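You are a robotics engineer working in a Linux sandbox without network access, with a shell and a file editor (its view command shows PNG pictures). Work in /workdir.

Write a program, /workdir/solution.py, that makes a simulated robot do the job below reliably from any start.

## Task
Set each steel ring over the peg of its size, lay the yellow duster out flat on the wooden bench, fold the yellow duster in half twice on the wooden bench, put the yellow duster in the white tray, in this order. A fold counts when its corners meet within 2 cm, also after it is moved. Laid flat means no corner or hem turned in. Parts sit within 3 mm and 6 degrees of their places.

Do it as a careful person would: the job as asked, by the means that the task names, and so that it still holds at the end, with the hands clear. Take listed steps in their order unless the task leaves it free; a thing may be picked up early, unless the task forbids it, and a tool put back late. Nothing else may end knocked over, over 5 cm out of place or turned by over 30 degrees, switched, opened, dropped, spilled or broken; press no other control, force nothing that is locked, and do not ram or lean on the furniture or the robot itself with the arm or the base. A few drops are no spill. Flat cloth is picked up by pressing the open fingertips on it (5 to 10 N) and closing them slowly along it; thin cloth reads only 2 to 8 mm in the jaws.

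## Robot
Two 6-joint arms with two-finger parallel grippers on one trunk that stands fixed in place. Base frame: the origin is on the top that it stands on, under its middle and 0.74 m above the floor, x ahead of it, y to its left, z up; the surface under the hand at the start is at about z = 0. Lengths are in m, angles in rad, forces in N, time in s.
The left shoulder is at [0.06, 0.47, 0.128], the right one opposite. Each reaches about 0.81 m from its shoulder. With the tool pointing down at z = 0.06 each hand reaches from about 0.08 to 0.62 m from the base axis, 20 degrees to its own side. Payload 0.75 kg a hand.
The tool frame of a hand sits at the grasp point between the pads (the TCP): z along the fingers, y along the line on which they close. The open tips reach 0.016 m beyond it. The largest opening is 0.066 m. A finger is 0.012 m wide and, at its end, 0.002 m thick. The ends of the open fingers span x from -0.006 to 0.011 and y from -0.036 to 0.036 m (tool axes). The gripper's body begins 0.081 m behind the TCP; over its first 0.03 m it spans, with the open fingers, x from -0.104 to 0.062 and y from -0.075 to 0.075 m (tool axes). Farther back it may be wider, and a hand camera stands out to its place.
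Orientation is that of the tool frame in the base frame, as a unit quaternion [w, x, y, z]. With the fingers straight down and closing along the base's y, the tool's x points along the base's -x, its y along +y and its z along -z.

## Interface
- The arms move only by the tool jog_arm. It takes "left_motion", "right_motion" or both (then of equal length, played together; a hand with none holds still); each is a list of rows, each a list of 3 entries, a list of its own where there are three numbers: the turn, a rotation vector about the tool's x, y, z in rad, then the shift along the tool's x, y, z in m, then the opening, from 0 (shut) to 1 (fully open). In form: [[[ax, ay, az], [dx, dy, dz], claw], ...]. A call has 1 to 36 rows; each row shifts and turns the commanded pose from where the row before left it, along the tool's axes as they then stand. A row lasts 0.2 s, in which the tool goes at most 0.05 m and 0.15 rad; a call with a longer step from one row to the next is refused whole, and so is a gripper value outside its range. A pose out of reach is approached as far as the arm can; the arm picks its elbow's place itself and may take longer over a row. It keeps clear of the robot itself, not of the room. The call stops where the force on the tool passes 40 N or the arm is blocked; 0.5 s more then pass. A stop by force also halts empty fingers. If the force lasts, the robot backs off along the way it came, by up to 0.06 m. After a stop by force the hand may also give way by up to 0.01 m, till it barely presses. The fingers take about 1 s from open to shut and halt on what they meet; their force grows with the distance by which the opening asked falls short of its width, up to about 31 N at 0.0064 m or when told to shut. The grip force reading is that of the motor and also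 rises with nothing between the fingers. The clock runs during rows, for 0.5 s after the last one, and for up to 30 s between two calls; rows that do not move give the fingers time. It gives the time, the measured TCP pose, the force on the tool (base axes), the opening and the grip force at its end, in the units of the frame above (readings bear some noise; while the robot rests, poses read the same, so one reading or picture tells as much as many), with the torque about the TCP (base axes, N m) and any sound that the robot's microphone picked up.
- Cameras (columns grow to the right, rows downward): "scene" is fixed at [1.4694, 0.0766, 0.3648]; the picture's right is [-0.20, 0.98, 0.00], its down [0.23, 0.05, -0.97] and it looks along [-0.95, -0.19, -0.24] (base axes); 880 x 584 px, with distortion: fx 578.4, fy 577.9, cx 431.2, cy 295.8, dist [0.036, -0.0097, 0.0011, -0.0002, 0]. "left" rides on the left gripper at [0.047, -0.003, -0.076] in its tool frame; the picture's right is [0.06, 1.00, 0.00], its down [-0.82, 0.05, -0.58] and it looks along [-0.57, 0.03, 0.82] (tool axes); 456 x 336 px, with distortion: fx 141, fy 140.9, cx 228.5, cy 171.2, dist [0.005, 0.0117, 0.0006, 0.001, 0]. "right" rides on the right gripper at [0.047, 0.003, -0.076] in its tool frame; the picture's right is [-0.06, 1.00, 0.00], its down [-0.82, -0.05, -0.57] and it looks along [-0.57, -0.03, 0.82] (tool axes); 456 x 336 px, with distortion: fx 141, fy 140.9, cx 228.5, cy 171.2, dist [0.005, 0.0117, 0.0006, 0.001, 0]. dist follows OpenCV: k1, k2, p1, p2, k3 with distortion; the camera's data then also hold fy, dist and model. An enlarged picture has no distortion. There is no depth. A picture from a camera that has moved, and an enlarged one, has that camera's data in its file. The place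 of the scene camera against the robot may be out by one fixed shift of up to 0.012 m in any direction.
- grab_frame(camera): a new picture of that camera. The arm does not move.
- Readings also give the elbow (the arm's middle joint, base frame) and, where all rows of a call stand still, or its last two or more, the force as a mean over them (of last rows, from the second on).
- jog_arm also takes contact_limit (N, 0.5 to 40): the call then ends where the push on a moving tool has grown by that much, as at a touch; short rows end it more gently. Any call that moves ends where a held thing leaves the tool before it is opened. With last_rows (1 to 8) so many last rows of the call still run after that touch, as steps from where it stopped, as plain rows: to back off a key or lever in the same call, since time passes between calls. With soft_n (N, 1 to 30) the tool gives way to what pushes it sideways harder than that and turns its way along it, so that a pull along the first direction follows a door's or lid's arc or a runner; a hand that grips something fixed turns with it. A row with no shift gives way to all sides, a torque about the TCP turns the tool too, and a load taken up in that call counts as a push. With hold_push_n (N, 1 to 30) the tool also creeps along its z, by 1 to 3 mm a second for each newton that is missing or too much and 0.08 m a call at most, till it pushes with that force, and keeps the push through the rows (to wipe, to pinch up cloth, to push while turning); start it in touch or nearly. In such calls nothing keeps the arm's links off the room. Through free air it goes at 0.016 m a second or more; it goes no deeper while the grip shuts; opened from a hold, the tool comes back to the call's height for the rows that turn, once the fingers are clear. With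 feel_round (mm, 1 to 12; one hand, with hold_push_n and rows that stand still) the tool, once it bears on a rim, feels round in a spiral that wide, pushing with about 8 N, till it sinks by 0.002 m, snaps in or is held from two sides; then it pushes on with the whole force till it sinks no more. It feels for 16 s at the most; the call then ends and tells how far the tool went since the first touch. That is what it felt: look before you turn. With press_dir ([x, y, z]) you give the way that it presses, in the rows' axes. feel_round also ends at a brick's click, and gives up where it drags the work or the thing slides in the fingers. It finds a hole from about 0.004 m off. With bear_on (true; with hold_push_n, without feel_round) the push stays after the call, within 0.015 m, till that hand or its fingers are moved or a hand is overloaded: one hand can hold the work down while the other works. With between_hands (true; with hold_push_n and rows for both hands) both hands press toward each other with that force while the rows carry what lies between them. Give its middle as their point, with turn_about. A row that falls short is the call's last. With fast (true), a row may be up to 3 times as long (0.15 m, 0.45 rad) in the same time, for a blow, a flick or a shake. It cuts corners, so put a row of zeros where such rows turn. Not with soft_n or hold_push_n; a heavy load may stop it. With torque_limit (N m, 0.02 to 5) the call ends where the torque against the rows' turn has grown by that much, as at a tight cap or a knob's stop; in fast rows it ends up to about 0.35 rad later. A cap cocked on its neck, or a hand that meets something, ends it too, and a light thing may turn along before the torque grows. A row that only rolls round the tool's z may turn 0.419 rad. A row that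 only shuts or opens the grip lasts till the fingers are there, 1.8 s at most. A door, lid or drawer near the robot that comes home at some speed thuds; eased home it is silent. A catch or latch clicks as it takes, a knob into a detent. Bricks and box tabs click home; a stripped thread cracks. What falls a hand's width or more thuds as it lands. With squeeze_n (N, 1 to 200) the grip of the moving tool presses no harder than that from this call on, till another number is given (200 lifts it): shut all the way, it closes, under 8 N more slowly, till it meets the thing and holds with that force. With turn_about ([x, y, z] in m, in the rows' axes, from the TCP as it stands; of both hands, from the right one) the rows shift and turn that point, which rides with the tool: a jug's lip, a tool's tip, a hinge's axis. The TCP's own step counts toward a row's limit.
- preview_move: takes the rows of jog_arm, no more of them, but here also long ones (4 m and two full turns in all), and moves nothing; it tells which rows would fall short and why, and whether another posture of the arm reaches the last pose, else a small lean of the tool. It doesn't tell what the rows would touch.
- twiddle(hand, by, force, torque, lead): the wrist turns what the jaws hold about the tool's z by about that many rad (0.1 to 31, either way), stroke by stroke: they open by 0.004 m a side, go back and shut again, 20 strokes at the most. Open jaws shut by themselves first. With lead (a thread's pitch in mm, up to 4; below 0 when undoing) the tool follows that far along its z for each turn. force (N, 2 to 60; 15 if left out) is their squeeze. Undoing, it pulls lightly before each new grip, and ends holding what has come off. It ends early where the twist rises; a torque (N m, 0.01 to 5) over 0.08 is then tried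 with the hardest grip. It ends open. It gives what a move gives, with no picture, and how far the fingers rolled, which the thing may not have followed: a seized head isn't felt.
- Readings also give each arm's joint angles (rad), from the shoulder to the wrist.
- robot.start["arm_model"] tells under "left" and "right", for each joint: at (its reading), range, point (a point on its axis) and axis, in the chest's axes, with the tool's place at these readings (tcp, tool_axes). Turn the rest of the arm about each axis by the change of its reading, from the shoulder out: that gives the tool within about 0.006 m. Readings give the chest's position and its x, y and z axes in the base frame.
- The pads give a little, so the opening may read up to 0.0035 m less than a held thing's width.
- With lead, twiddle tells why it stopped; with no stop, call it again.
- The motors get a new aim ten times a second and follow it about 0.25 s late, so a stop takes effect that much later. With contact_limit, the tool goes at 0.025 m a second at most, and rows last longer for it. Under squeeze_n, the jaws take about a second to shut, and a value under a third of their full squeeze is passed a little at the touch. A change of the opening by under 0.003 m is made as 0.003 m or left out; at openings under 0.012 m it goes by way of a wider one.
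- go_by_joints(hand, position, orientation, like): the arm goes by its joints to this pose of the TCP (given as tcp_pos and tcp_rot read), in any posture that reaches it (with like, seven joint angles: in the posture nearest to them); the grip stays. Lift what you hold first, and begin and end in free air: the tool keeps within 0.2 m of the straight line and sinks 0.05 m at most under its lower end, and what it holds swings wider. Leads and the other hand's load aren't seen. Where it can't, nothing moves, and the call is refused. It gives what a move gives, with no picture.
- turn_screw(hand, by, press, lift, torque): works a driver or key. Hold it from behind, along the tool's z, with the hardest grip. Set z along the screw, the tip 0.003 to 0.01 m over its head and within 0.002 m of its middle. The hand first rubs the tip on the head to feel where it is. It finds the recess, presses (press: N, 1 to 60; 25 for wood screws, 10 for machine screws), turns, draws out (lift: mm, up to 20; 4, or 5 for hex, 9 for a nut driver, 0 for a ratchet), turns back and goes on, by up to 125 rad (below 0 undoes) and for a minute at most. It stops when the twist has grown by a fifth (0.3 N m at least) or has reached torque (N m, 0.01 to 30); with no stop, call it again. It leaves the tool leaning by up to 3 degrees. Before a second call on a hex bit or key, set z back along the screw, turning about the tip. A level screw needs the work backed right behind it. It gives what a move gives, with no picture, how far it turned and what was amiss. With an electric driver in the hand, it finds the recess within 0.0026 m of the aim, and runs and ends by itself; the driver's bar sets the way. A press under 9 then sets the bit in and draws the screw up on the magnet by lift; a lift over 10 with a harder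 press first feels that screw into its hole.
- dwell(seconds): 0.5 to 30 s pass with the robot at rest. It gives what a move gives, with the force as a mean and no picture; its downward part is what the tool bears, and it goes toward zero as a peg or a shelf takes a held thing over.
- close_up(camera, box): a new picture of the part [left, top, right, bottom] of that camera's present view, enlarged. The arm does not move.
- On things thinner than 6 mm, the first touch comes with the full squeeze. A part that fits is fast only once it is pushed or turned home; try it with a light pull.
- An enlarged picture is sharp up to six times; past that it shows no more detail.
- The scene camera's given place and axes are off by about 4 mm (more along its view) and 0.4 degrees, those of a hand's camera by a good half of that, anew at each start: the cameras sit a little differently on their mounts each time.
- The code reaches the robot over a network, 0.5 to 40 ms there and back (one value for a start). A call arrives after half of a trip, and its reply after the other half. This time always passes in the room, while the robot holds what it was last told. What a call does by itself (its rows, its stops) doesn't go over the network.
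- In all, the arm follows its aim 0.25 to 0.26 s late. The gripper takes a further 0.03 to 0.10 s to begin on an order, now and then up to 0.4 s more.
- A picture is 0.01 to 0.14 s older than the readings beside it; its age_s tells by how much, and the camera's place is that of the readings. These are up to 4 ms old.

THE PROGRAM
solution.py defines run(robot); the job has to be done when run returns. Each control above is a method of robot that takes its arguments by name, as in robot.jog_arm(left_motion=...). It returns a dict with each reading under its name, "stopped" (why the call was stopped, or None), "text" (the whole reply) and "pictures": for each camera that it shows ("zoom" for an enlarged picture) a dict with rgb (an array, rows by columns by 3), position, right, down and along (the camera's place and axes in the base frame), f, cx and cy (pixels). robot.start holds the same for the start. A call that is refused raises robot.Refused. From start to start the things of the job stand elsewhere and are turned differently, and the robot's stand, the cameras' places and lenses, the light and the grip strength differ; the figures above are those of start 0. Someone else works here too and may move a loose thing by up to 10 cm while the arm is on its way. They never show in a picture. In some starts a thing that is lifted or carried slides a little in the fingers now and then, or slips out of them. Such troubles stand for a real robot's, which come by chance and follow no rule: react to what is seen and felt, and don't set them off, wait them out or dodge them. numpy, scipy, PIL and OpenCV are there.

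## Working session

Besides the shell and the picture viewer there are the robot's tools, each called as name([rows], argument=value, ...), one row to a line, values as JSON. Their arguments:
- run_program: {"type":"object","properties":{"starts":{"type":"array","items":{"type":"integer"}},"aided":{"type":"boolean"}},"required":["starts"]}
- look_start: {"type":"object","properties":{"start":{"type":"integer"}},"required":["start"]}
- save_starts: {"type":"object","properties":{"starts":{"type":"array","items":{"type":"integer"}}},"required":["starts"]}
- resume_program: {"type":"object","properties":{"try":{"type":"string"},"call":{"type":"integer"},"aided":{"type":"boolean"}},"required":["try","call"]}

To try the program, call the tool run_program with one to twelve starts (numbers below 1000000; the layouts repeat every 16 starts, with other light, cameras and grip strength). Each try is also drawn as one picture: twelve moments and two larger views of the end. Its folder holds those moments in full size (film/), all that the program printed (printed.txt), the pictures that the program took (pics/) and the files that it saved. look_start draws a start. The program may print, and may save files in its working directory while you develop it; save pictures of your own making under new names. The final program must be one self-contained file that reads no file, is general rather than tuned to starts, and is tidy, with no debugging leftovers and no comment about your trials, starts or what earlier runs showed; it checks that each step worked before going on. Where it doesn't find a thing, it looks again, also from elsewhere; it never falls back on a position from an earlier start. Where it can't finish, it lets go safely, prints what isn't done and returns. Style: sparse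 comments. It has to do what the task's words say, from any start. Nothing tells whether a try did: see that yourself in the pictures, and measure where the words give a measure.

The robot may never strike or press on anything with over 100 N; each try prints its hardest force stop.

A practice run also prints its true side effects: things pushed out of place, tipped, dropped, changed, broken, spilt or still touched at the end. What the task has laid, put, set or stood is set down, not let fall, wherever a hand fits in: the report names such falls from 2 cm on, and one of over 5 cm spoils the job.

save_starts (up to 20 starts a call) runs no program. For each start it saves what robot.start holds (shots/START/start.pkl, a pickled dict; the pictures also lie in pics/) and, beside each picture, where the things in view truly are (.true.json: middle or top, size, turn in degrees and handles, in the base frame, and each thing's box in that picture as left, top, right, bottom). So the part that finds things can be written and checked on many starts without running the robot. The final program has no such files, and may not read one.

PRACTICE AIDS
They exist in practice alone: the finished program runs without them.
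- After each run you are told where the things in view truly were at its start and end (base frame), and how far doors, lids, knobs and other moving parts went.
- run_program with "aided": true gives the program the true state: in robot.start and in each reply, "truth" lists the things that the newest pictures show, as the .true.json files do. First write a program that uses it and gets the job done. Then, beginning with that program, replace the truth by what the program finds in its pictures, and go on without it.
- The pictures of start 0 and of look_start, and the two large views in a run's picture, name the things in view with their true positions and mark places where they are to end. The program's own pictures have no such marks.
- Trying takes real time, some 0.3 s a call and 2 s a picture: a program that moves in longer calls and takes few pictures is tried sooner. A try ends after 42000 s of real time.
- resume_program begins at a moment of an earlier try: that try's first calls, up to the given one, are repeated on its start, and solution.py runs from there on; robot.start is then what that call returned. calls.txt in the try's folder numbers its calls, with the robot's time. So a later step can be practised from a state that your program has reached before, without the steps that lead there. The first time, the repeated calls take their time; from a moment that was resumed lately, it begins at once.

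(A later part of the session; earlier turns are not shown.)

```bash
cd /workdir && cat src/cloth.py | head -c 29000
```

```text
NEAR = 0.15
AHEAD, LEFT = level(0.0), level(np.pi / 2)
LOOKOUTS = ((0.3, 0.1), (0.55, 0.1), (0.5, 0.35), (0.4, -0.15))
HOLDS = 0.0008
RIDGE = 0.045
JUT = 0.021
# By how many millimetres each corner of the flat duster may fall short: near right, far right, far left, near left.
BLUNT = (8.0, 4.5, 7.5, 8.0)
STYLES = {"plain": (0.008, [(0.0, 0.06)]), "level": (0.0, [(0.038, 0.002), (0.05, 0.055)]),
          "topple": (0.018, [(0.015, -0.004), (0.036, -0.012), (0.04, 0.05)])}


def across(hand, corner, forward):
    """The yaw that closes the jaws along a corner's middle line and points most nearly forward."""
    yaws = heading(corner.inward) + np.array([0.5, -0.5]) * np.pi
    return max(yaws, key=lambda yaw: level(yaw) @ forward - 9 * (abs(wrap(yaw - hand.bearing(corner.tip))) > 2.6))


def tips_at(hand, point, yaw, tilt=0.0, roll=0.0, give=BOTH):
    """A pose with the lower edge of the fingertips at the point."""
    pose = hand.pose(np.array(point), yaw, tilt, TIP * UP, 0.006, roll, give)
    return moved(pose, -axes_of(pose)[:, 0] * np.clip(0.025 * pose[4], -0.005, 0.005))


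def over(hand, corner, forward, depth, lean=0.0):
    """A pose with the fingertips that far inside a corner, the outer one lower by the lean."""
    yaw = across(hand, corner, forward)
    roll = lean * np.sign(level(yaw + np.pi / 2) @ corner.inward)
    return tips_at(hand, corner.tip + depth * corner.inward, yaw, 0.0, roll, give=TILT)


def strain(hand, corner, forward):
    """How far the tool has to tilt to pinch a corner."""
    with suppress(Trouble):
        if norm((corner.tip - hand.shoulder)[:2]) > 0.21:
            return abs(over(hand, corner, forward, 0.01)[4])
    return np.pi


class Duster:
    """Lays the duster flat, folds it twice and puts it in the tray."""

    def __init__(self, body, survey, stand):
        self.body, self.survey, self.stand = body, survey, stand
        self.lane = stand[1] + 0.375
        self.spot = np.array([0.46, self.lane, 0.0])
        self.floor = {hand: 0.001 for hand in body.hands}
        self.depth = {}
        self.folds = 0
        self.smoothed = False
        self.curled = False
        self.lays = 0
        self.packets = 0
        self.failures = 0
        self.length = None
        self.targets = None
        self.hung_by = None
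        self.held = None
        self.edge = None
        self.jut = JUT
        self.tray = None
        self.done = False

    def run(self):
        for _ in range(90):
            try:
                self.step(self.overview())
                self.failures = 0
            except Trouble as trouble:
                self.failures += 1
                pass  # PRINT
                log('TROUBLE', trouble)  # dev
                self.let_go()
            if self.done:
                return

    def step(self, sheet):
        size = sides(sheet.frame())
        dev_sheet(self, sheet)  # dev
        if sheet.area > 0.9 and size.min() > 0.27 and self.failures < 2:
            self.folds = 0
            self.smooth(sheet)
        elif self.folds == 1 and size[0] < 0.19 and size[1] < 0.33 and sheet.area > 0.36 and self.failures < 2:
            self.second_fold(sheet)
        elif self.folds == 2 and size.max() < 0.21 and sheet.area > 0.17 and self.failures < 2:
            if self.in_tray(sheet.outline, 0.03).any():
                self.check(sheet)
            else:
                self.tidy(sheet)
        else:
            self.spread(sheet)

    def smooth(self, sheet):
        """Irons blunt corners, turns the duster over if they stay blunt, and folds it once it lies flat."""
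        left, right = self.body.hands
        corners = self.measure(sheet)
        slack = max(0, self.lays - 3) + V.get('slack', 0)
        blunt = [index for index, corner in enumerate(corners) if corner.flaw > BLUNT[index] + 1.2 * slack]
        straight = (sheet.area > 0.955 - 0.007 * slack and sides(corners).min() > 0.283 - 0.002 * slack
                    and max(sheet.hem(side).max() for side in range(4)) < 0.009 + 0.0015 * slack)
        if not self.smoothed:
            # The far right corner ends up hidden at the bottom, where one that has been bent turns under.
            self.curled, self.smoothed = 1 in blunt, True
            worth = [index for index in blunt if not self.curled or corners[index].flaw > 13]
            for index in worth:
                self.iron((right, left)[index // 2], corners[index])
            if worth:
                return
        if blunt or self.curled or not straight:
            self.lay_again(corners[2], corners[1], 0.004)
        else:
            self.first_fold(sheet, corners)

    def ground(self, points):
        """Height of what lies under the duster there: the bench, the red board, or the rings on their stand."""
        x, y = np.moveaxis(points[..., :2] - self.stand[:2], -1, 0)
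        return np.select([(y > 0.21) | ((x < -0.07) & (y > -0.07)), y > 0.075], [0.0, BOARD], PEG_TOP)

    def look(self, spot, distance):
        hand = self.body.left
        pose = hand.pose(spot, -np.pi / 2, 0.0, eye(distance, 0.13), give=BOTH)
        self.bring(hand, pose, 0.1, grip=JAW, hold=1)
        return self.body.picture(hand, spot, 0.75 / distance)

    def bring(self, hand, pose, height, **options):
        """Travels with one hand; the other gets out of the way unless it holds the duster."""
        if self.body.other(hand).grip > 0.1:
            self.part()
            self.body.alone(hand, pose, height, **options)
        else:
            self.body.travel({hand: pose}, height, **options)

    def part(self):
        """Draws the right hand off sideways where the two stand too close to turn."""
        left, right = self.body.hands
        gap = at(right.aim - left.aim, 0.0)
        if norm(gap) < 0.2:
            lifted = moved(right.aim, 0.02 * unit(gap) + max(0.0, 0.08 - right.aim[2]) * UP)
            self.body.move({right: [lifted, moved(lifted, -0.22 * LEFT)]})

    def overview(self):
        DEV['tag'] = f'over{self.folds}'  # dev
        for spot in (self.spot, *(at(place, 0.0) for place in LOOKOUTS)):
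            with suppress(Trouble):
                for distance in ((0.5, 0.44, 0.32)[self.folds], 0.5, 0.53):
                    sheet = Sheet(self.look(spot, distance), spot, 0.3, 0.002 + 0.002 * self.folds)
                    spot = self.spot = sheet.middle
                    if sheet.whole:
                        break
                return sheet
        raise Trouble("the duster is not to be seen")

    def inspect(self, guesses):
        """Looks straight down on {hand: corner}; gives (hand, sheet, corner) for each that shows."""
        body, found = self.body, []
        poses = {hand: hand.pose(guess.tip, -hand.sign * np.pi / 2, spot=eye(0.2, 0.05), give=BOTH) for hand, guess in guesses.items()}
        for hand, guess in guesses.items():
            other = body.other(hand)
            body.travel({hand: poses[hand], other: moved(poses[other], 0.07 * other.sign * LEFT)}, grip=JAW, hold=1)
            DEV['tag'] = f'inspect{self.folds}'  # dev
            centre = guess.tip + 0.03 * guess.inward
            sheet = Sheet(body.picture(hand, centre, 2.0), centre, 0.1, 0.002 + 0.002 * self.folds)
            found.append((hand, sheet, sheet.square(guess)))
        return [sighting for sighting in found if sighting[2]]

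    def measure(self, sheet):
        """The four corners by a close look at each; the two views of them also tell the arms' errors."""
        left, right = self.body.hands
        rough, marks, flaws = sheet.squared(), {}, {}
        for indices in ({right: 1, left: 2}, {right: 0, left: 3}):
            for hand, close, corner in self.inspect({hand: rough[index] for hand, index in indices.items()}):
                index = indices[hand]
                marks[index] = Mark(np.r_[at(corner.tip, sheet.z), 0.0], sheet.z, 0.001)
                flaws[index] = max(corner.flaw, 1000 * close.stagger(corner).min()) if self.folds else corner.flaw
                self.survey.add(close.view, marks[index], at(corner.tip, sheet.z))
                if rough[index].flaw < 99:
                    self.survey.add(sheet.view, marks[index], at(rough[index].tip, sheet.z))
        self.survey.solve()
        corners = [Corner(marks[index].place, guess.edges, flaws[index]) if index in marks else Corner(guess.tip, guess.edges, 99.0)
                   for index, guess in enumerate(rough)]
        dev_measure(self, sheet, rough, corners)  # dev
        return corners

    def follow(self, legs, **options):
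        """Moves the hands that hold the duster along a list of {hand: pose}."""
        for _ in range(3):
            if self.body.move({hand: [leg[hand] for leg in legs] for hand in legs[0]}, **options):
                return
            if self.body.stopped:
                break
            nearest = np.argmin([sum(norm((hand.now - pose)[:3]) for hand, pose in leg.items()) for leg in legs])
            legs = legs[nearest + 1:] or legs[-1:]
        raise Trouble("the duster slipped or an arm was held up")

    def sags(self):
        return {hand: np.clip(hand.aim[2] - hand.now[2], -0.005, 0.02) for hand in self.body.hands}

    def let_go(self):
        """Clears the empty hands away, lowers what the others hold and opens them."""
        body = self.body
        holding = [hand for hand in body.hands if hand.grip < 0.1]
        middle = np.mean([hand.tips for hand in holding or body.hands], 0)
        if holding and middle[2] > 0.075:
            with suppress(Trouble):
                for hand in set(body.hands) - set(holding):
                    body.travel({hand: hand.rest})
            shift = at(np.clip(middle[:2] - [0.7 * middle[2], 0], [0.2, self.lane - 0.1], [0.42, self.lane + 0.15]) - middle[:2], 0.0)
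            with suppress(Trouble):
                self.follow([{hand: tips_at(hand, at(hand.tips + shift, 0.04), hand.aim[3], min(0.3, hand.aim[4])) for hand in holding}])
            self.spot = at(middle + shift, 0.0) + 0.08 * AHEAD
        with suppress(Trouble):
            if holding:
                body.move({hand: hand.aim for hand in holding}, grip=0.03)
            for hand in body.hands:
                body.rise(hand, 0.08)
            self.part()
            if body.right.aim[1] > -0.3:
                body.travel({body.right: body.right.rest}, grip=JAW)

    def take(self, corners, forward, opening=0.033, aside=0.0):
        """Looks closely at {hand: corner} and pinches each, or the place that far along its edge."""
        body, seen, places = self.body, dict(corners), {}
        for attempt in range(3):
            looks = {}
            for hand, corner in corners.items():
                place = corner.beside(forward[hand], aside)
                centre = (place.tip + corner.tip) / 2 + 0.015 * place.inward
                looks[hand] = centre, hand.pose(centre, across(hand, place, forward[hand]), spot=eye(0.19 + aside, 0.17 + aside), give=BOTH)
            if len(looks) == 1:
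                self.bring(hand, looks[hand][1], 0.09, grip=JAW, hold=1)
            else:
                body.travel({hand: pose for hand, (centre, pose) in looks.items()}, grip=JAW, hold=1)
            for hand, corner in corners.items():
                DEV['tag'] = f"take {DEV['step']}"  # dev
                sheet = Sheet(body.picture(hand, looks[hand][0], 2.0), corner.beside(forward[hand], aside).tip, 0.12)
                seen[hand] = sheet.near(corner.tip, 0.045) or sheet.foremost(corner)
                if seen[hand] is None:
                    raise Trouble("a corner of the duster is not where it was")
                dev_tip(hand, corner, seen[hand])  # dev
                places[hand] = sheet.beside(seen[hand], forward[hand], aside)
            self.pinch({hand: places[hand] for hand in corners}, forward, opening, opening - 0.004, 0.0013, 6.5 + 1.5 * attempt)
            corners = {hand: seen[hand] for hand in corners if hand.width < HOLDS}
            if not corners:
                return seen
            opening += 0.004
        body.move({hand: hand.aim for hand in corners}, grip=0.03)
        raise Trouble("the duster cannot be pinched there")

    def press(self, poses, opening, layers, push):
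        """Sets the open fingertips down at {hand: pose} until they push that hard."""
        body = self.body
        body.ease({hand: moved(pose, (0.008 + 0.003 * layers) * UP) for hand, pose in poses.items()}, 0.003, grip=opening)
        body.move({hand: moved(hand.aim, (pose[2] + 0.001 * layers + self.floor[hand] - hand.now[2]) * UP)
                   for hand, pose in poses.items()}, speed=0.04)
        for _ in range(6):
            light = [hand for hand in poses if hand.force[2] < push]
            if light:
                body.move({hand: moved(hand.aim, -(push + 2.0 - max(2.0, hand.force[2])) / 2700 * UP) for hand in light})
        DEV['info'] = {hand: f'off {((hand.now - pose)[:3] * 1000).round(1)} roll {(hand.now - pose)[5] * 1000:.0f}/{pose[5] * 1000:.0f} tilt {pose[4]:.2f} F {hand.force[2]}' for hand, pose in poses.items()}  # dev

    def stroke(self, paths, openings):
        """Works the jaws slowly while the hands, from where they press, move as {hand: poses} do."""
        tracks = {hand: [(hand.aim + pose - path[0], opening / JAW) for pose, opening in zip(path, openings)]
                  for hand, path in paths.items()}
        if not self.body.play({hand: track[1:] + 2 * track[-1:] for hand, track in tracks.items()}):
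            self.body.move({hand: hand.aim for hand in paths}, grip=openings[-1])

    def pinch(self, corners, forward, opening, depth, step, push):
        """Pushes the duster's edge up with the outer finger, which stands a step lower, shuts that far inside, and lifts."""
        openings = np.linspace(opening, 0.0, int(opening / 0.006) + 2)
        paths = {hand: [over(hand, corner, forward[hand], np.interp(width, (0, opening), (depth, opening / 2 - 0.004)), lean=step / max(width, 0.028))
                        for width in openings] for hand, corner in corners.items()}
        self.press({hand: path[0] for hand, path in paths.items()}, opening, 1 + 2 * self.folds, push)
        for hand, path in paths.items():
            self.depth[hand] = 0.65 * opening
            if not self.folds:
                self.floor[hand] = np.clip(hand.now[2] - path[0][2] - 0.0003, self.floor[hand] - 0.006, self.floor[hand] + 0.002)
        self.stroke(paths, openings)
        self.body.move({hand: [moved(hand.aim, 0.016 * UP + 0.004 * corner.inward), moved(hand.aim, 0.05 * UP + 0.025 * corner.inward)]
                        for hand, corner in corners.items()}, speed=0.1)
        for hand in paths: dev_pinch(self.body, hand, opening, f'step {step * 1000:.1f} ' + DEV['info'][hand])  # dev

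    def gather(self, hand, point, yaw, opening):
        """Pinches up what lies under the open fingers."""
        pose = tips_at(hand, point, yaw, give=TILT)
        self.body.alone(hand, moved(pose, 0.06 * UP), 0.1)
        self.press({hand: pose}, opening, 4, 8.0 * (point[2] < PEG_TOP))
        self.stroke({hand: [pose] * 11}, np.linspace(opening, 0.0, 11))
        self.body.shift(hand, 0.06 * UP, speed=0.08)
        dev_pinch(self.body, hand, opening, DEV['info'][hand])  # dev
        if hand.width < HOLDS:
            raise Trouble("the duster cannot be pinched there")

    def set_down(self, poses, outward, style):
        """Lowers what the hands hold to just over {hand: pose}, opens them and tips the raised edge over outward."""
        body = self.body
        lift, legs = STYLES[style]
        poses = {hand: moved(pose, (lift + self.floor[hand]) * UP - 0.55 * lift * outward[hand]) for hand, pose in poses.items()}
        self.follow([{hand: moved(pose, 0.012 * UP) for hand, pose in poses.items()}], speed=0.12)
        self.follow([{hand: moved(pose, (hand.aim - hand.now)[:3]) for hand, pose in poses.items()}], speed=0.08)
        dev_down(body, poses)  # dev
        body.move({hand: hand.aim for hand in poses}, grip=0.014 + max(hand.width for hand in poses))
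        legs = [{hand: moved(hand.aim, run * outward[hand] + rise * UP) for hand in poses} for run, rise in legs]
        body.move({hand: [leg[hand] for leg in legs] for hand in poses}, speed=0.08)

    def iron(self, hand, corner):
        """Pins the duster with one finger, skims the other out over a corner and presses its tip flat."""
        DEV['step'] = 'iron'  # dev
        steps = [(width, -0.035) for width in np.linspace(0.012, 0.055, 7)]
        for width in (0.058, 0.063):
            steps += 2 * [(width, -0.035)] + 3 * [(width, 0.06)]
        pin = np.clip(corner.flaw / 500 + 0.018, 0.068, 0.09)
        path = [over(hand, corner, level(hand.bearing(corner.tip)), pin - width / 2, lean) for width, lean in steps]
        self.bring(hand, moved(path[0], 0.04 * UP), 0.07, grip=steps[0][0])
        self.press({hand: path[0]}, steps[0][0], 1 + 2 * self.folds, 5.0)
        self.stroke({hand: path}, [width for width, lean in steps])
        log('IRON', hand.side, (corner.tip[:2] * 1000).round(), round(corner.flaw), DEV['info'][hand], hand.force, 'roll', round(hand.now[5], 3), round(path[-1][5], 3))  # dev
        dev_tamp(self.body, hand, corner)  # dev
        self.body.shift(hand, 0.05 * UP, speed=0.1)

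    def spread(self, sheet):
        left, right = self.body.hands
        folded, self.folds = self.folds, 0
        if folded:
            self.lays = 0
        pairs, free = [], [corner for corner in sheet.corners if not self.ground(corner.tip)]
        limit = 6.5 if self.held else 4.8
        for ours, theirs in permutations(free, 2):
            hem, length = unit(ours.tip - theirs.tip), norm(ours.tip - theirs.tip)
            facing = min((theirs.edges @ hem).max(), (ours.edges @ -hem).max())
            again = self.held and max(norm(ours.tip - self.held[0]), norm(theirs.tip - self.held[1])) < 0.06
            if 0.24 < length < 0.31 and hem[1] > -0.1 and facing > 0.9 and max(ours.flaw, theirs.flaw) < limit and not again:
                cost = ours.flaw + theirs.flaw + 100 * max(0.0, SIDE - 0.005 - length) + 2 * (1 - hem[1]) - 4 * (ours.tip + theirs.tip)[0]
                if (max(strain(left, ours, -hem), strain(right, theirs, hem)) < 0.6
                        and room(left.balls(over(left, ours, -hem, 0.03)), right.balls(over(right, theirs, hem, 0.03))) > 0.01):
                    pairs.append((cost, ours, theirs))
        self.held = None
        if pairs and self.failures < 2 and not folded:
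            self.lay_again(*min(pairs, key=lambda pair: pair[0])[1:], 0.055)
            return
        hung_by, self.hung_by = self.hung_by, None
        toward = level(left.bearing(sheet.middle))
        corners = [corner for corner in free if strain(left, corner, toward) < 0.5 and corner.flaw < 9]
        if not corners or folded or self.failures % 3 == 2 or self.in_tray(sheet.outline, 0.03).any():
            self.shake_out(sheet)
            return

        def cost(corner):
            reach = max(0.0, norm(corner.tip - left.shoulder) - 0.42)
            diagonal = norm(sheet.outline - corner.tip).max() > 0.36
            return corner.flaw + 30 * reach - 5 * diagonal - (15 * norm(corner.tip - sheet.middle) if hung_by is None else 70 * norm(corner.tip - hung_by))

        corner = min(corners, key=cost)
        DEV['step'] = 'first'  # dev
        aside = corner.flaw < 4 and sheet.area > 0.36 and not self.failures
        self.take({left: corner}, {left: toward}, *((0.042, 0.05) if aside else (0.036,)))
        self.trail(left)
        self.open_up()

    def lay_again(self, ours, theirs, slack):
        left, right = self.body.hands
        hem = unit(ours.tip - theirs.tip)
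        DEV['step'] = 'pair'  # dev
        seen = self.take({left: ours, right: theirs}, {left: -hem, right: hem})
        self.lay_out(norm(seen[left].tip - seen[right].tip) + slack)

    def shake_out(self, sheet):
        """Hangs the duster up by its middle, so that a corner comes to show."""
        point = sheet.deepest(self.ground)
        hand = self.body.left if norm((point - self.body.left.shoulder)[:2]) < 0.62 else self.body.right
        DEV['step'] = 'middle'  # dev
        self.gather(hand, point, hand.bearing(point), 0.055)
        if self.in_tray(sheet.outline, 0.03).any():
            self.follow([{hand: tips_at(hand, at(point, 0.33), hand.aim[3])}])
        self.trail(hand)
        self.let_go()

    def open_up(self):
        """Takes the corner that trails from the left hand, then its neighbour, and lays the duster out."""
        body, (left, right) = self.body, self.body.hands
        DEV['step'], DEV['tag'] = 'trail', 'trail'  # dev
        spot = at(left.tips, 0.0) - 0.32 * LEFT
        body.travel({right: right.pose(spot, np.pi / 2, 0.0, eye(0.33, 0.1), give=BOTH)}, grip=JAW)
        sheet = Sheet(body.picture(right, spot, 1.8), spot, 0.24)
        dev_cloth('trail')  # dev
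        corner = min(sheet.corners, key=lambda corner: corner.flaw - 70 * norm(corner.tip - left.tips), default=None)
        if corner is None or norm(corner.tip - left.tips) < 0.27 or strain(right, corner, level(0.5)) > 0.6:
            log('SHORT')  # dev
            self.let_go()
            return
        corner = self.take({right: corner}, {right: level(0.5)})[right]
        self.hung_by = None
        width = min(0.375, norm(corner.tip - left.tips) - 0.012)
        yaw = np.clip(right.aim[3], -0.3, 0.8)
        self.drape(width, min(0.26, SIDE ** 2 / (width + 0.03) - 0.011), {left: (-1.2, -1.57), right: (yaw, yaw)})
        body.move({left: left.aim}, grip=0.03)

        DEV['step'], DEV['tag'] = 'apex', 'apex'  # dev
        spot = self.spot = np.array([0.3, self.lane, 0.0])
        sheet = Sheet(self.look(spot, 0.42), spot, 0.25)
        dev_cloth('apex')  # dev
        held = at(right.tips, 0.0)
        corners = [corner for corner in sheet.corners if 0.19 < norm(corner.tip - held) < 0.3 and corner.tip[0] > NEAR + 0.09]
        corner = min(corners, key=lambda corner: corner.flaw - 30 * corner.tip[0], default=None)
        if corner is None:
            raise Trouble("no second corner shows")
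        corner = self.take({left: corner}, {left: unit(held - corner.tip)})[left]
        self.lay_out(norm(corner.tip - held) + 0.073)

    def trail(self, hand):
        """Lets the duster hang from one hand and draws it out on the bench, so that a corner trails."""
        yaw = -hand.sign * np.pi / 2
        start = hand.tips
        path = [((start[0] + 0.27) / 2, start[1], 0.2, 0.3), (0.27, -0.11 * hand.sign, 0.425, 1.0), (0.26, -0.125 * hand.sign, 0.4, 1.0),
                (0.25, 0.02 * hand.sign, 0.34, 0.7), (0.25, 0.2 * hand.sign, 0.19, 0.5), (0.25, 0.38 * hand.sign, 0.04, 0.4)]
        if hand is self.body.right:
            path = path[:3] + [(0.25, 0.0, 0.2, 0.5), (0.25, -0.1, 0.04, 0.3)]
        self.follow([{hand: tips_at(hand, point[:3], yaw, point[3])} for point in path], speed=0.2)
        self.hung_by = at(hand.tips, 0.0)
        self.spot = self.hung_by - 0.13 * hand.sign * LEFT

    def drape(self, width, length, yaws):
        """Hangs the duster between the hands and draws it down on the bench toward the robot."""
        def both(x, z, share, tilt):
            return {hand: tips_at(hand, (x, self.lane + hand.sign * width / 2, z + sags[hand] * (1 - share) * x / start),
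                                  np.interp(share, (0, 1), yaws[hand]), tilt * abs(np.sin(yaws[hand][0]))) for hand in yaws}

        knee = NEAR + length - 0.07
        start, sags = knee + 0.24, dict.fromkeys(yaws, 0.0)
        middle = np.mean([hand.tips[0] for hand in yaws])
        self.follow([both((middle + 0.35) / 2, 0.16, 0, 0.3), both(knee + 0.05, length + 0.06, 0, 0.7),
                     both(start, length + 0.05, 0, 0.9)], hold=1)
        dev_hang(self.body)  # dev
        sags = self.sags()
        self.follow([both(start - 0.01, length + 0.013, 0, 0.9), both(knee + 0.06, length - 0.018, 0, 0.75), both(knee, length - 0.047, 0.15, 0.65),
                     both((knee + NEAR) / 2 + 0.01, length / 2 - 0.005, 0.55, 0.4), both(NEAR + 0.025, 0.035, 1, 0.1)], speed=0.15)

    def lay_out(self, hem):
        """Lays the duster out from two corners with at most that much hem between them."""
        left, right = self.body.hands
        inset = sum(self.depth.values()) / np.sqrt(2)
        width = min(SIDE - 0.002, hem) - inset
        self.drape(width, SIDE - 0.007, {left: (-1.15, -2.3), right: (1.15, 2.3)})
        corners = {hand: Corner((NEAR, self.lane + hand.sign * (width + inset) / 2), [AHEAD, -hand.sign * LEFT]) for hand in (left, right)}
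        self.set_down({hand: tips_at(hand, corner.tip + self.depth[hand] * corner.inward, across(hand, corner, -hand.sign * LEFT))
                       for hand, corner in corners.items()},
                      {hand: -corner.inward for hand, corner in corners.items()}, "topple")
        self.spot = np.array([NEAR + SIDE / 2, self.lane, 0.0])
        self.lays, self.smoothed, self.held = self.lays + 1, False, (corners[left].tip, corners[right].tip)
        for hand, sheet, corner in self.inspect(corners)[::-1]:
            dev_cloth('laid')  # dev
            self.iron(hand, corner)

    def first_fold(self, sheet, corners):
        """Pinches up a ridge across the middle, lifts it until both halves hang, and draws them down with the fold leading."""
        body, (left, right) = self.body, self.body.hands
        DEV['step'] = 'fold1'  # dev
        self.crease({hand: halving(sheet, corners, side) - 0.001 * AHEAD for hand, side in ((left, 2), (right, 0))})
        middle, half = at(left.tips + right.tips, 0.0) / 2, at(left.tips - right.tips, 0.0) / 2
        end, swing = np.array([0.41, max(0.1, self.lane - 0.02), 0.0]), np.pi / 2 - heading(half)
        length, yaws = (SIDE - RIDGE) / 2 + 0.009, {hand: hand.aim[3] for hand in body.hands}
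        sags = dict.fromkeys(yaws, 0.0)

        def both(point, z, share=1.0):
            return {hand: hand.pose(at(point + hand.sign * turn(share * swing * UP) @ half, z + sags[hand] * (z > 0.02)),
                                    yaw + share * swing, 0.0, TIP * UP, 0.01, give=ROLL) for hand, yaw in yaws.items()}

        self.follow([both(middle, length + 0.04, 0.0), both(end - 0.275 * AHEAD, length + 0.04)], speed=0.12, hold=2)
        dev_hang(self.body)  # dev
        sags = self.sags()
        self.follow([both(end - run * AHEAD, z) for run, z in ((0.265, length + 0.011), (0.2, length + 0.002), (0.125, length - 0.007),
                                                               (0.08, length - 0.028), (0.02, 0.042))], speed=0.12)
        self.set_down(both(end, 0.001), dict.fromkeys(yaws, AHEAD), "topple")
        self.folds, self.held, self.length, self.spot = 1, None, None, end - 0.07 * AHEAD

    def crease(self, places):
        """Pinches up a ridge between {hand: place}."""
        body, (left, right) = self.body, self.body.hands
        yaws = {hand: heading(hand.sign * (places[right] - places[left])) for hand in places}
        poses = {hand: tips_at(hand, place, yaws[hand], 0.0, 0.009 * np.sin(yaws[hand] - hand.bearing(place)), TILT) for hand, place in places.items()}
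        body.travel({hand: moved(pose, 0.04 * UP) for hand, pose in poses.items()}, grip=RIDGE)
        self.press(poses, RIDGE, 1, 8.0)
        self.stroke({hand: [pose] * 12 for hand, pose in poses.items()}, np.linspace(RIDGE, 0.0, 12))
        body.move({hand: moved(hand.aim, 0.06 * UP) for hand in poses}, speed=0.08)
        for hand in places: dev_pinch(self.body, hand, RIDGE, DEV['info'][hand])  # dev
        if min(left.width, right.width) < HOLDS:
            raise Trouble("the duster cannot be pinched there")

    def closely(self, guess, yaw, aside=0.0, z=0.0):
        """The sheet round a corner of the folded duster, and that corner, as the left hand sees them from close by."""
        hand, centre = self.body.left, guess.tip + 0.03 * guess.inward + aside * level(yaw)
        self.bring(hand, hand.pose(centre, yaw, spot=eye(0.2 + aside, 0.12), give=BOTH), 0.1, grip=JAW, hold=1)
        DEV['tag'] = f"take {DEV['step']}"  # dev
        sheet = Sheet(self.body.picture(hand, centre, 2.0), centre, 0.1 + aside, z + 0.002 + 0.0015 * self.folds)
        corner = sheet.square(guess)
        if corner is None:
            raise Trouble("a corner of the duster is not where it was")
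        return sheet, corner

    def slide(self, point, *shifts):
        """Presses the fingertips on the folded duster at the point and draws it over the bench by each shift."""
        body, hand = self.body, self.body.left
        poses = [tips_at(hand, place, 0.0) for place in np.cumsum([point, *shifts], 0)]
        self.bring(hand, moved(poses[0], 0.05 * UP), 0.08, grip=0.012)
        self.press({hand: poses[0]}, 0.012, 1 + 2 * self.folds, 4.0)
        dev_slide(self, 'pressed', DEV['info'][hand])  # dev
        goal, 
```

```bash
cd /workdir && cat src/cloth.py | tail -c +28700
```

```text
      poses = [tips_at(hand, place, 0.0) for place in np.cumsum([point, *shifts], 0)]
        self.bring(hand, moved(poses[0], 0.05 * UP), 0.08, grip=0.012)
        self.press({hand: poses[0]}, 0.012, 1 + 2 * self.folds, 4.0)
        dev_slide(self, 'pressed', DEV['info'][hand])  # dev
        goal, lead = hand.tips + sum(shifts), hand.aim - poses[0]
        body.move({hand: [pose + lead for pose in 2 * poses[:1] + poses]}, speed=0.08, hold_push_n=2)
        dev_slide(self, 'moved', ((goal - hand.tips) * 1000).round(1))  # dev
        if not body.stopped:
            body.shift(hand, limited(at(goal - hand.tips, 0.0), 0.02), speed=0.04, hold_push_n=2)
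        hand.adrift = True
        dev_slide(self, 'mended', ((goal - hand.tips) * 1000).round(1))  # dev
        body.rise(hand, 0.06)
        self.spot = self.spot + sum(shifts)

    def see_edge(self):
        hand = self.body.left
        DEV['tag'] = 'edge'  # dev
        for place in ((0.34, 0.4), (0.3, 0.3), (0.38, 0.5)):
            spot = at(place, 0.0) + self.lane * LEFT
            self.bring(hand, hand.pose(spot, 0.0, spot=eye(0.3, 0.1), give=BOTH), 0.1, grip=JAW, hold=1)
            self.edge = find_edge(self.body.picture(hand, spot + 0.06 * LEFT, 1.8), spot + 0.06 * LEFT, 0.16)
            log('EDGE', self.edge)  # dev
            if self.edge is not None:
                return
        raise Trouble("the edge of the bench is not to be seen")

    def second_fold(self, sheet):
        """Slides the strip until its left end juts out over the bench's edge, and folds it from there."""
        DEV['step'] = 'fold2'  # dev
        corners = sheet.squared()
        if self.length is None:
            corners = self.measure(sheet)
            excess = np.r_[sides(corners) - 2 * [SIDE / 2 + 0.001, SIDE + 0.004], corners[0].flaw / 1000, corners[3].flaw / 1000]
            if excess.max() > 0.0105 + 0.004 * max(0, self.packets - 3) ** 2:
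                log('REJECT strip', excess * 1000)  # dev
                self.packets += 1
                self.spread(sheet)
                return
            self.see_tray()
            self.see_edge()
            self.length = np.clip(sides(corners)[3], SIDE - 0.01, SIDE + 0.015)
        along = unit(corners[2].tip + corners[3].tip - corners[0].tip - corners[1].tip)
        middle = (corners[0].tip + corners[1].tip + SIDE * along) / 2
        gap = self.edge + self.jut - (middle + SIDE / 2 * along)[1]
        log('GAP', round(gap * 1000), 'heading', round(np.degrees(heading(along))))  # dev
        if abs(gap) < 0.0045:
            self.fold_over(corners, along)
            return
        clear = self.tray[0] - TRAY * abs(level(self.tray[3])).sum() - 0.03
        back = min(0.0, clear - max(corner.tip[0] for corner in corners))
        self.slide(middle + 0.06 * np.sign(gap) * along, *[back * AHEAD][:int(back < -0.005)], gap * LEFT)

    def fold_over(self, corners, along):
        """Takes the jutting hem by its faces and lays it on the other end, corner on corner."""
        body, hand = self.body, self.body.left
        yaw = heading(along) - np.pi / 2
        forward = level(yaw)
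        target, seen = (self.closely(corners[index], yaw)[1] for index in (0, 3))
        end = seen.tip + (self.length - (seen.tip - target.tip) @ along) * along
        point = end + V['aside'] * forward
        point += (self.edge - point[1]) / along[1] * along
        dev_ends(self, corners, target, seen, end)  # dev
        self.clamp(point, yaw)
        held = at(hand.tips, 0.0)
        inset = ((end - held) @ along + 0.002) * along + (held - end) @ forward * forward
        dev_clamp(self, end, held)  # dev

        def arc(*legs):
            self.follow([{hand: tips_at(hand, at(held + share * (target.tip + inset - held), z), yaw, 0.0, roll)}
                         for share, z, roll in legs], speed=0.12, hold=1)

        rolls = V['rolls']
        arc((0.005, 0.012, -1.5), (0.04, 0.034, rolls[0]), (0.17, 0.072, rolls[1]), (0.35, 0.108, rolls[2]), (0.53, 0.128, rolls[3]))
        dev_packet('mid', body, target.tip + 0.1 * along + 0.07 * forward + 0.05 * UP); DEV['tag'] = 'mid fold2'  # dev
        centre = target.tip + 0.03 * target.inward
        seen = Sheet(body.picture(hand, centre, 1.8), centre, 0.09, 0.0035).square(target)
        log('TARGET', None if seen is None else (((seen.tip - target.tip) * 1000).round(1), round(seen.flaw), seen.tip))  # dev
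        target = seen or target
        arc((0.66, 0.112, rolls[4]), (0.82, 0.08, rolls[5]))
        dev_late(body, 'late', target.tip + 0.06 * along + 0.07 * forward + 0.03 * UP, centre)  # dev
        arc((0.92, 0.05, rolls[6]))
        dev_late(body, 'low', target.tip + 0.06 * along + 0.07 * forward + 0.03 * UP, centre)  # dev
        self.set_down({hand: tips_at(hand, at(target.tip + inset, 0.015), yaw, 0.0, 0.82)}, {hand: -along}, "level")
        self.targets = [target, Corner(corners[1].tip + target.tip - corners[0].tip, corners[1].edges)]
        self.folds, self.packets, self.smoothed, self.spot = 2, self.packets + 1, False, target.tip + 0.1 * target.inward

    def clamp(self, point, yaw):
        """Comes in from beyond the bench's edge, scoops the hem up at that point of it with the lower finger, and shuts."""
        body, hand, outward = self.body, self.body.left, level(yaw + np.pi / 2)
        steps = np.linspace((-0.035, 0.062), (0.003, 0.0), 11)

        def jaws(out, z, opening):
            pose = tips_at(hand, at(point + out * outward, z + self.floor[hand]), yaw, 0.0, -1.7)
            return moved(pose, -opening / 2 * axes_of(pose)[:, 1])

        clear = jaws(0.07, 0.07, steps[0, 1])
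        self.bring(hand, clear, 0.1, grip=steps[0, 1])
        for out in (0.003, 0.007, 0.011):
            path = [jaws(out, *step) for step in steps]
            body.ease({hand: jaws(0.045, *steps[0])}, 0.005, -outward)
            body.move({hand: path[0] + hand.aim - hand.now}, speed=0.05)
            dev_jaws(self, 'round', point)  # dev
            start, height = hand.aim, hand.now[2]
            self.stroke({hand: path[:6]}, steps[:6, 1])
            log('HALF', out, 'sank', round((height - hand.now[2]) * 1000, 1), 'w', round(hand.width * 1000, 1), hand.force)  # dev
            # A finger that has got under the bench's top draws the hand down.
            if hand.now[2] > height - 0.002:
                self.stroke({hand: path[5:]}, steps[5:, 1])
                dev_jaws(self, 'shut', point)  # dev
                if HOLDS < hand.width < 0.006:
                    return
            missed = hand.width <= HOLDS
            body.move({hand: 3 * [start] + [moved(start, 0.04 * outward)]}, speed=0.08, grip=steps[0, 1])
            if missed:
                break
        body.move({hand: [moved(hand.aim, 0.03 * outward), clear]}, speed=0.1)
        self.jut = JUT if self.jut > JUT else JUT + 0.007
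        raise Trouble("the duster's hem was missed")

    def leeway(self):
        """How far a fold may look out of true; after several that were, a poorer one has to do."""
        return V.get('leeway', 0.0105) + 0.004 * max(0, self.packets - 3) ** 2

    def tidy(self, sheet):
        """Smooths the packet's open corner, and stows it if its corners meet; else it has to be folded anew."""
        hand, corners = self.body.left, sheet.squared()
        DEV['step'] = 'tidy'  # dev
        close, corner = self.closely(corners[0], hand.bearing(corners[0].tip))
        stagger = close.stagger(corner)
        excess = np.r_[stagger, corner.flaw / 700, 1.4 * (sides(corners) - SIDE / 2)]
        if self.targets:
            beyond = [(target.tip - seen.tip) @ target.edges.T for target, seen in zip(self.targets, (corner, corners[1]))]
            excess = np.r_[excess, beyond[0], 0.6 * beyond[1]]
        dev_excess(self, corner, excess, 'slid' if not self.targets else 'ironed' if self.smoothed else 'laid')  # dev
        if not self.smoothed:
            self.smoothed = True
            self.iron(hand, corner)
        elif excess.max() < self.leeway():
            self.stow(corners[2], sheet.middle)
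        else:
            log('REJECT packet')  # dev
            self.spread(sheet)

    def check(self, sheet):
        """Done if the packet lies within the tray and its corners still meet."""
        self.see_tray()
        DEV['step'] = 'check'  # dev
        guess = sheet.squared()[0]
        close, corner = self.closely(guess, self.body.left.bearing(guess.tip), z=0.003)
        excess = np.r_[close.stagger(corner), corner.flaw / 700]
        dev_excess(self, corner, excess, 'stowed')  # dev
        self.done = self.in_tray(sheet.outline, 0.008).all() and excess.max() < self.leeway() + 0.004
        if not self.done:
            log('REJECT tray')  # dev
            self.spread(sheet)

    def in_tray(self, points, margin):
        if self.tray is None:
            return np.zeros(len(points), bool)
        return abs((points - self.tray[:3]) @ turn(self.tray[3] * UP)).max(1) < TRAY + margin

    def see_tray(self):
        DEV['tag'] = 'tray'  # dev
        for place in ((0.55, self.lane + 0.25), (0.45, 0.42), (0.55, 0.1)):
            spot = at(place, 0.0)
            self.tray = find_tray(self.look(spot, 0.42), spot, 0.3)
            if self.tray is not None:
                return
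        raise Trouble("the tray is not to be seen")

    def stow(self, guess, centre):
        """Shuts the jaws across the packet's closed corner and tows it along the bench and in over a corner of the tray."""
        hand, yaw = self.body.left, heading(-guess.inward)
        self.see_tray()
        DEV['step'] = 'stow'  # dev
        middle = self.tray[:3]
        way = level(self.tray[3] + np.pi / 4 + np.pi / 2 * np.round((yaw - self.tray[3] - np.pi / 4) / (np.pi / 2)))
        shift = middle - 0.27 * way - guess.tip
        if norm(shift) > 0.08:
            self.targets = None
            self.slide(centre + 0.025 * unit(shift), shift)
            return
        corner = self.closely(guess, yaw)[1]
        pose = tips_at(hand, corner.tip + (corner.flaw / 1000 + 0.028) * corner.inward, yaw, give=TILT)
        self.press({hand: pose}, JAW, 5, 5.0)
        self.stroke({hand: [pose] * 15}, np.linspace(JAW, 0.0, 15))
        self.body.shift(hand, 0.022 * UP, speed=0.08)
        dev_pinch(self.body, hand, JAW, DEV['info'][hand]); dev_packet('up')  # dev
        if hand.width < HOLDS:
            raise Trouble("the duster cannot be pinched there")
        point = at(hand.tips, 0.0)
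        tail, legs = point + 0.12 * corner.inward, []
        while (run := (point - middle) @ way) < 0.055:
            axis = heading(point - tail)
            point = point + 0.02 * level(axis + np.clip(wrap(heading(middle + (run + 0.06) * way - point) - axis), -0.8, 0.8))
            tail = point + 0.12 * unit(tail - point)
            z = np.interp(run, (-0.27, -0.21, -0.06, 0.05), (0.027, 0.052, 0.052, 0.028)) + self.floor[hand]
            legs.append({hand: tips_at(hand, at(point, z), heading(point - tail))})
        self.follow(legs, speed=0.11)
        self.set_down({hand: tips_at(hand, middle + 0.085 * way, heading(way))}, {hand: way}, "plain")
        self.spot = middle
```

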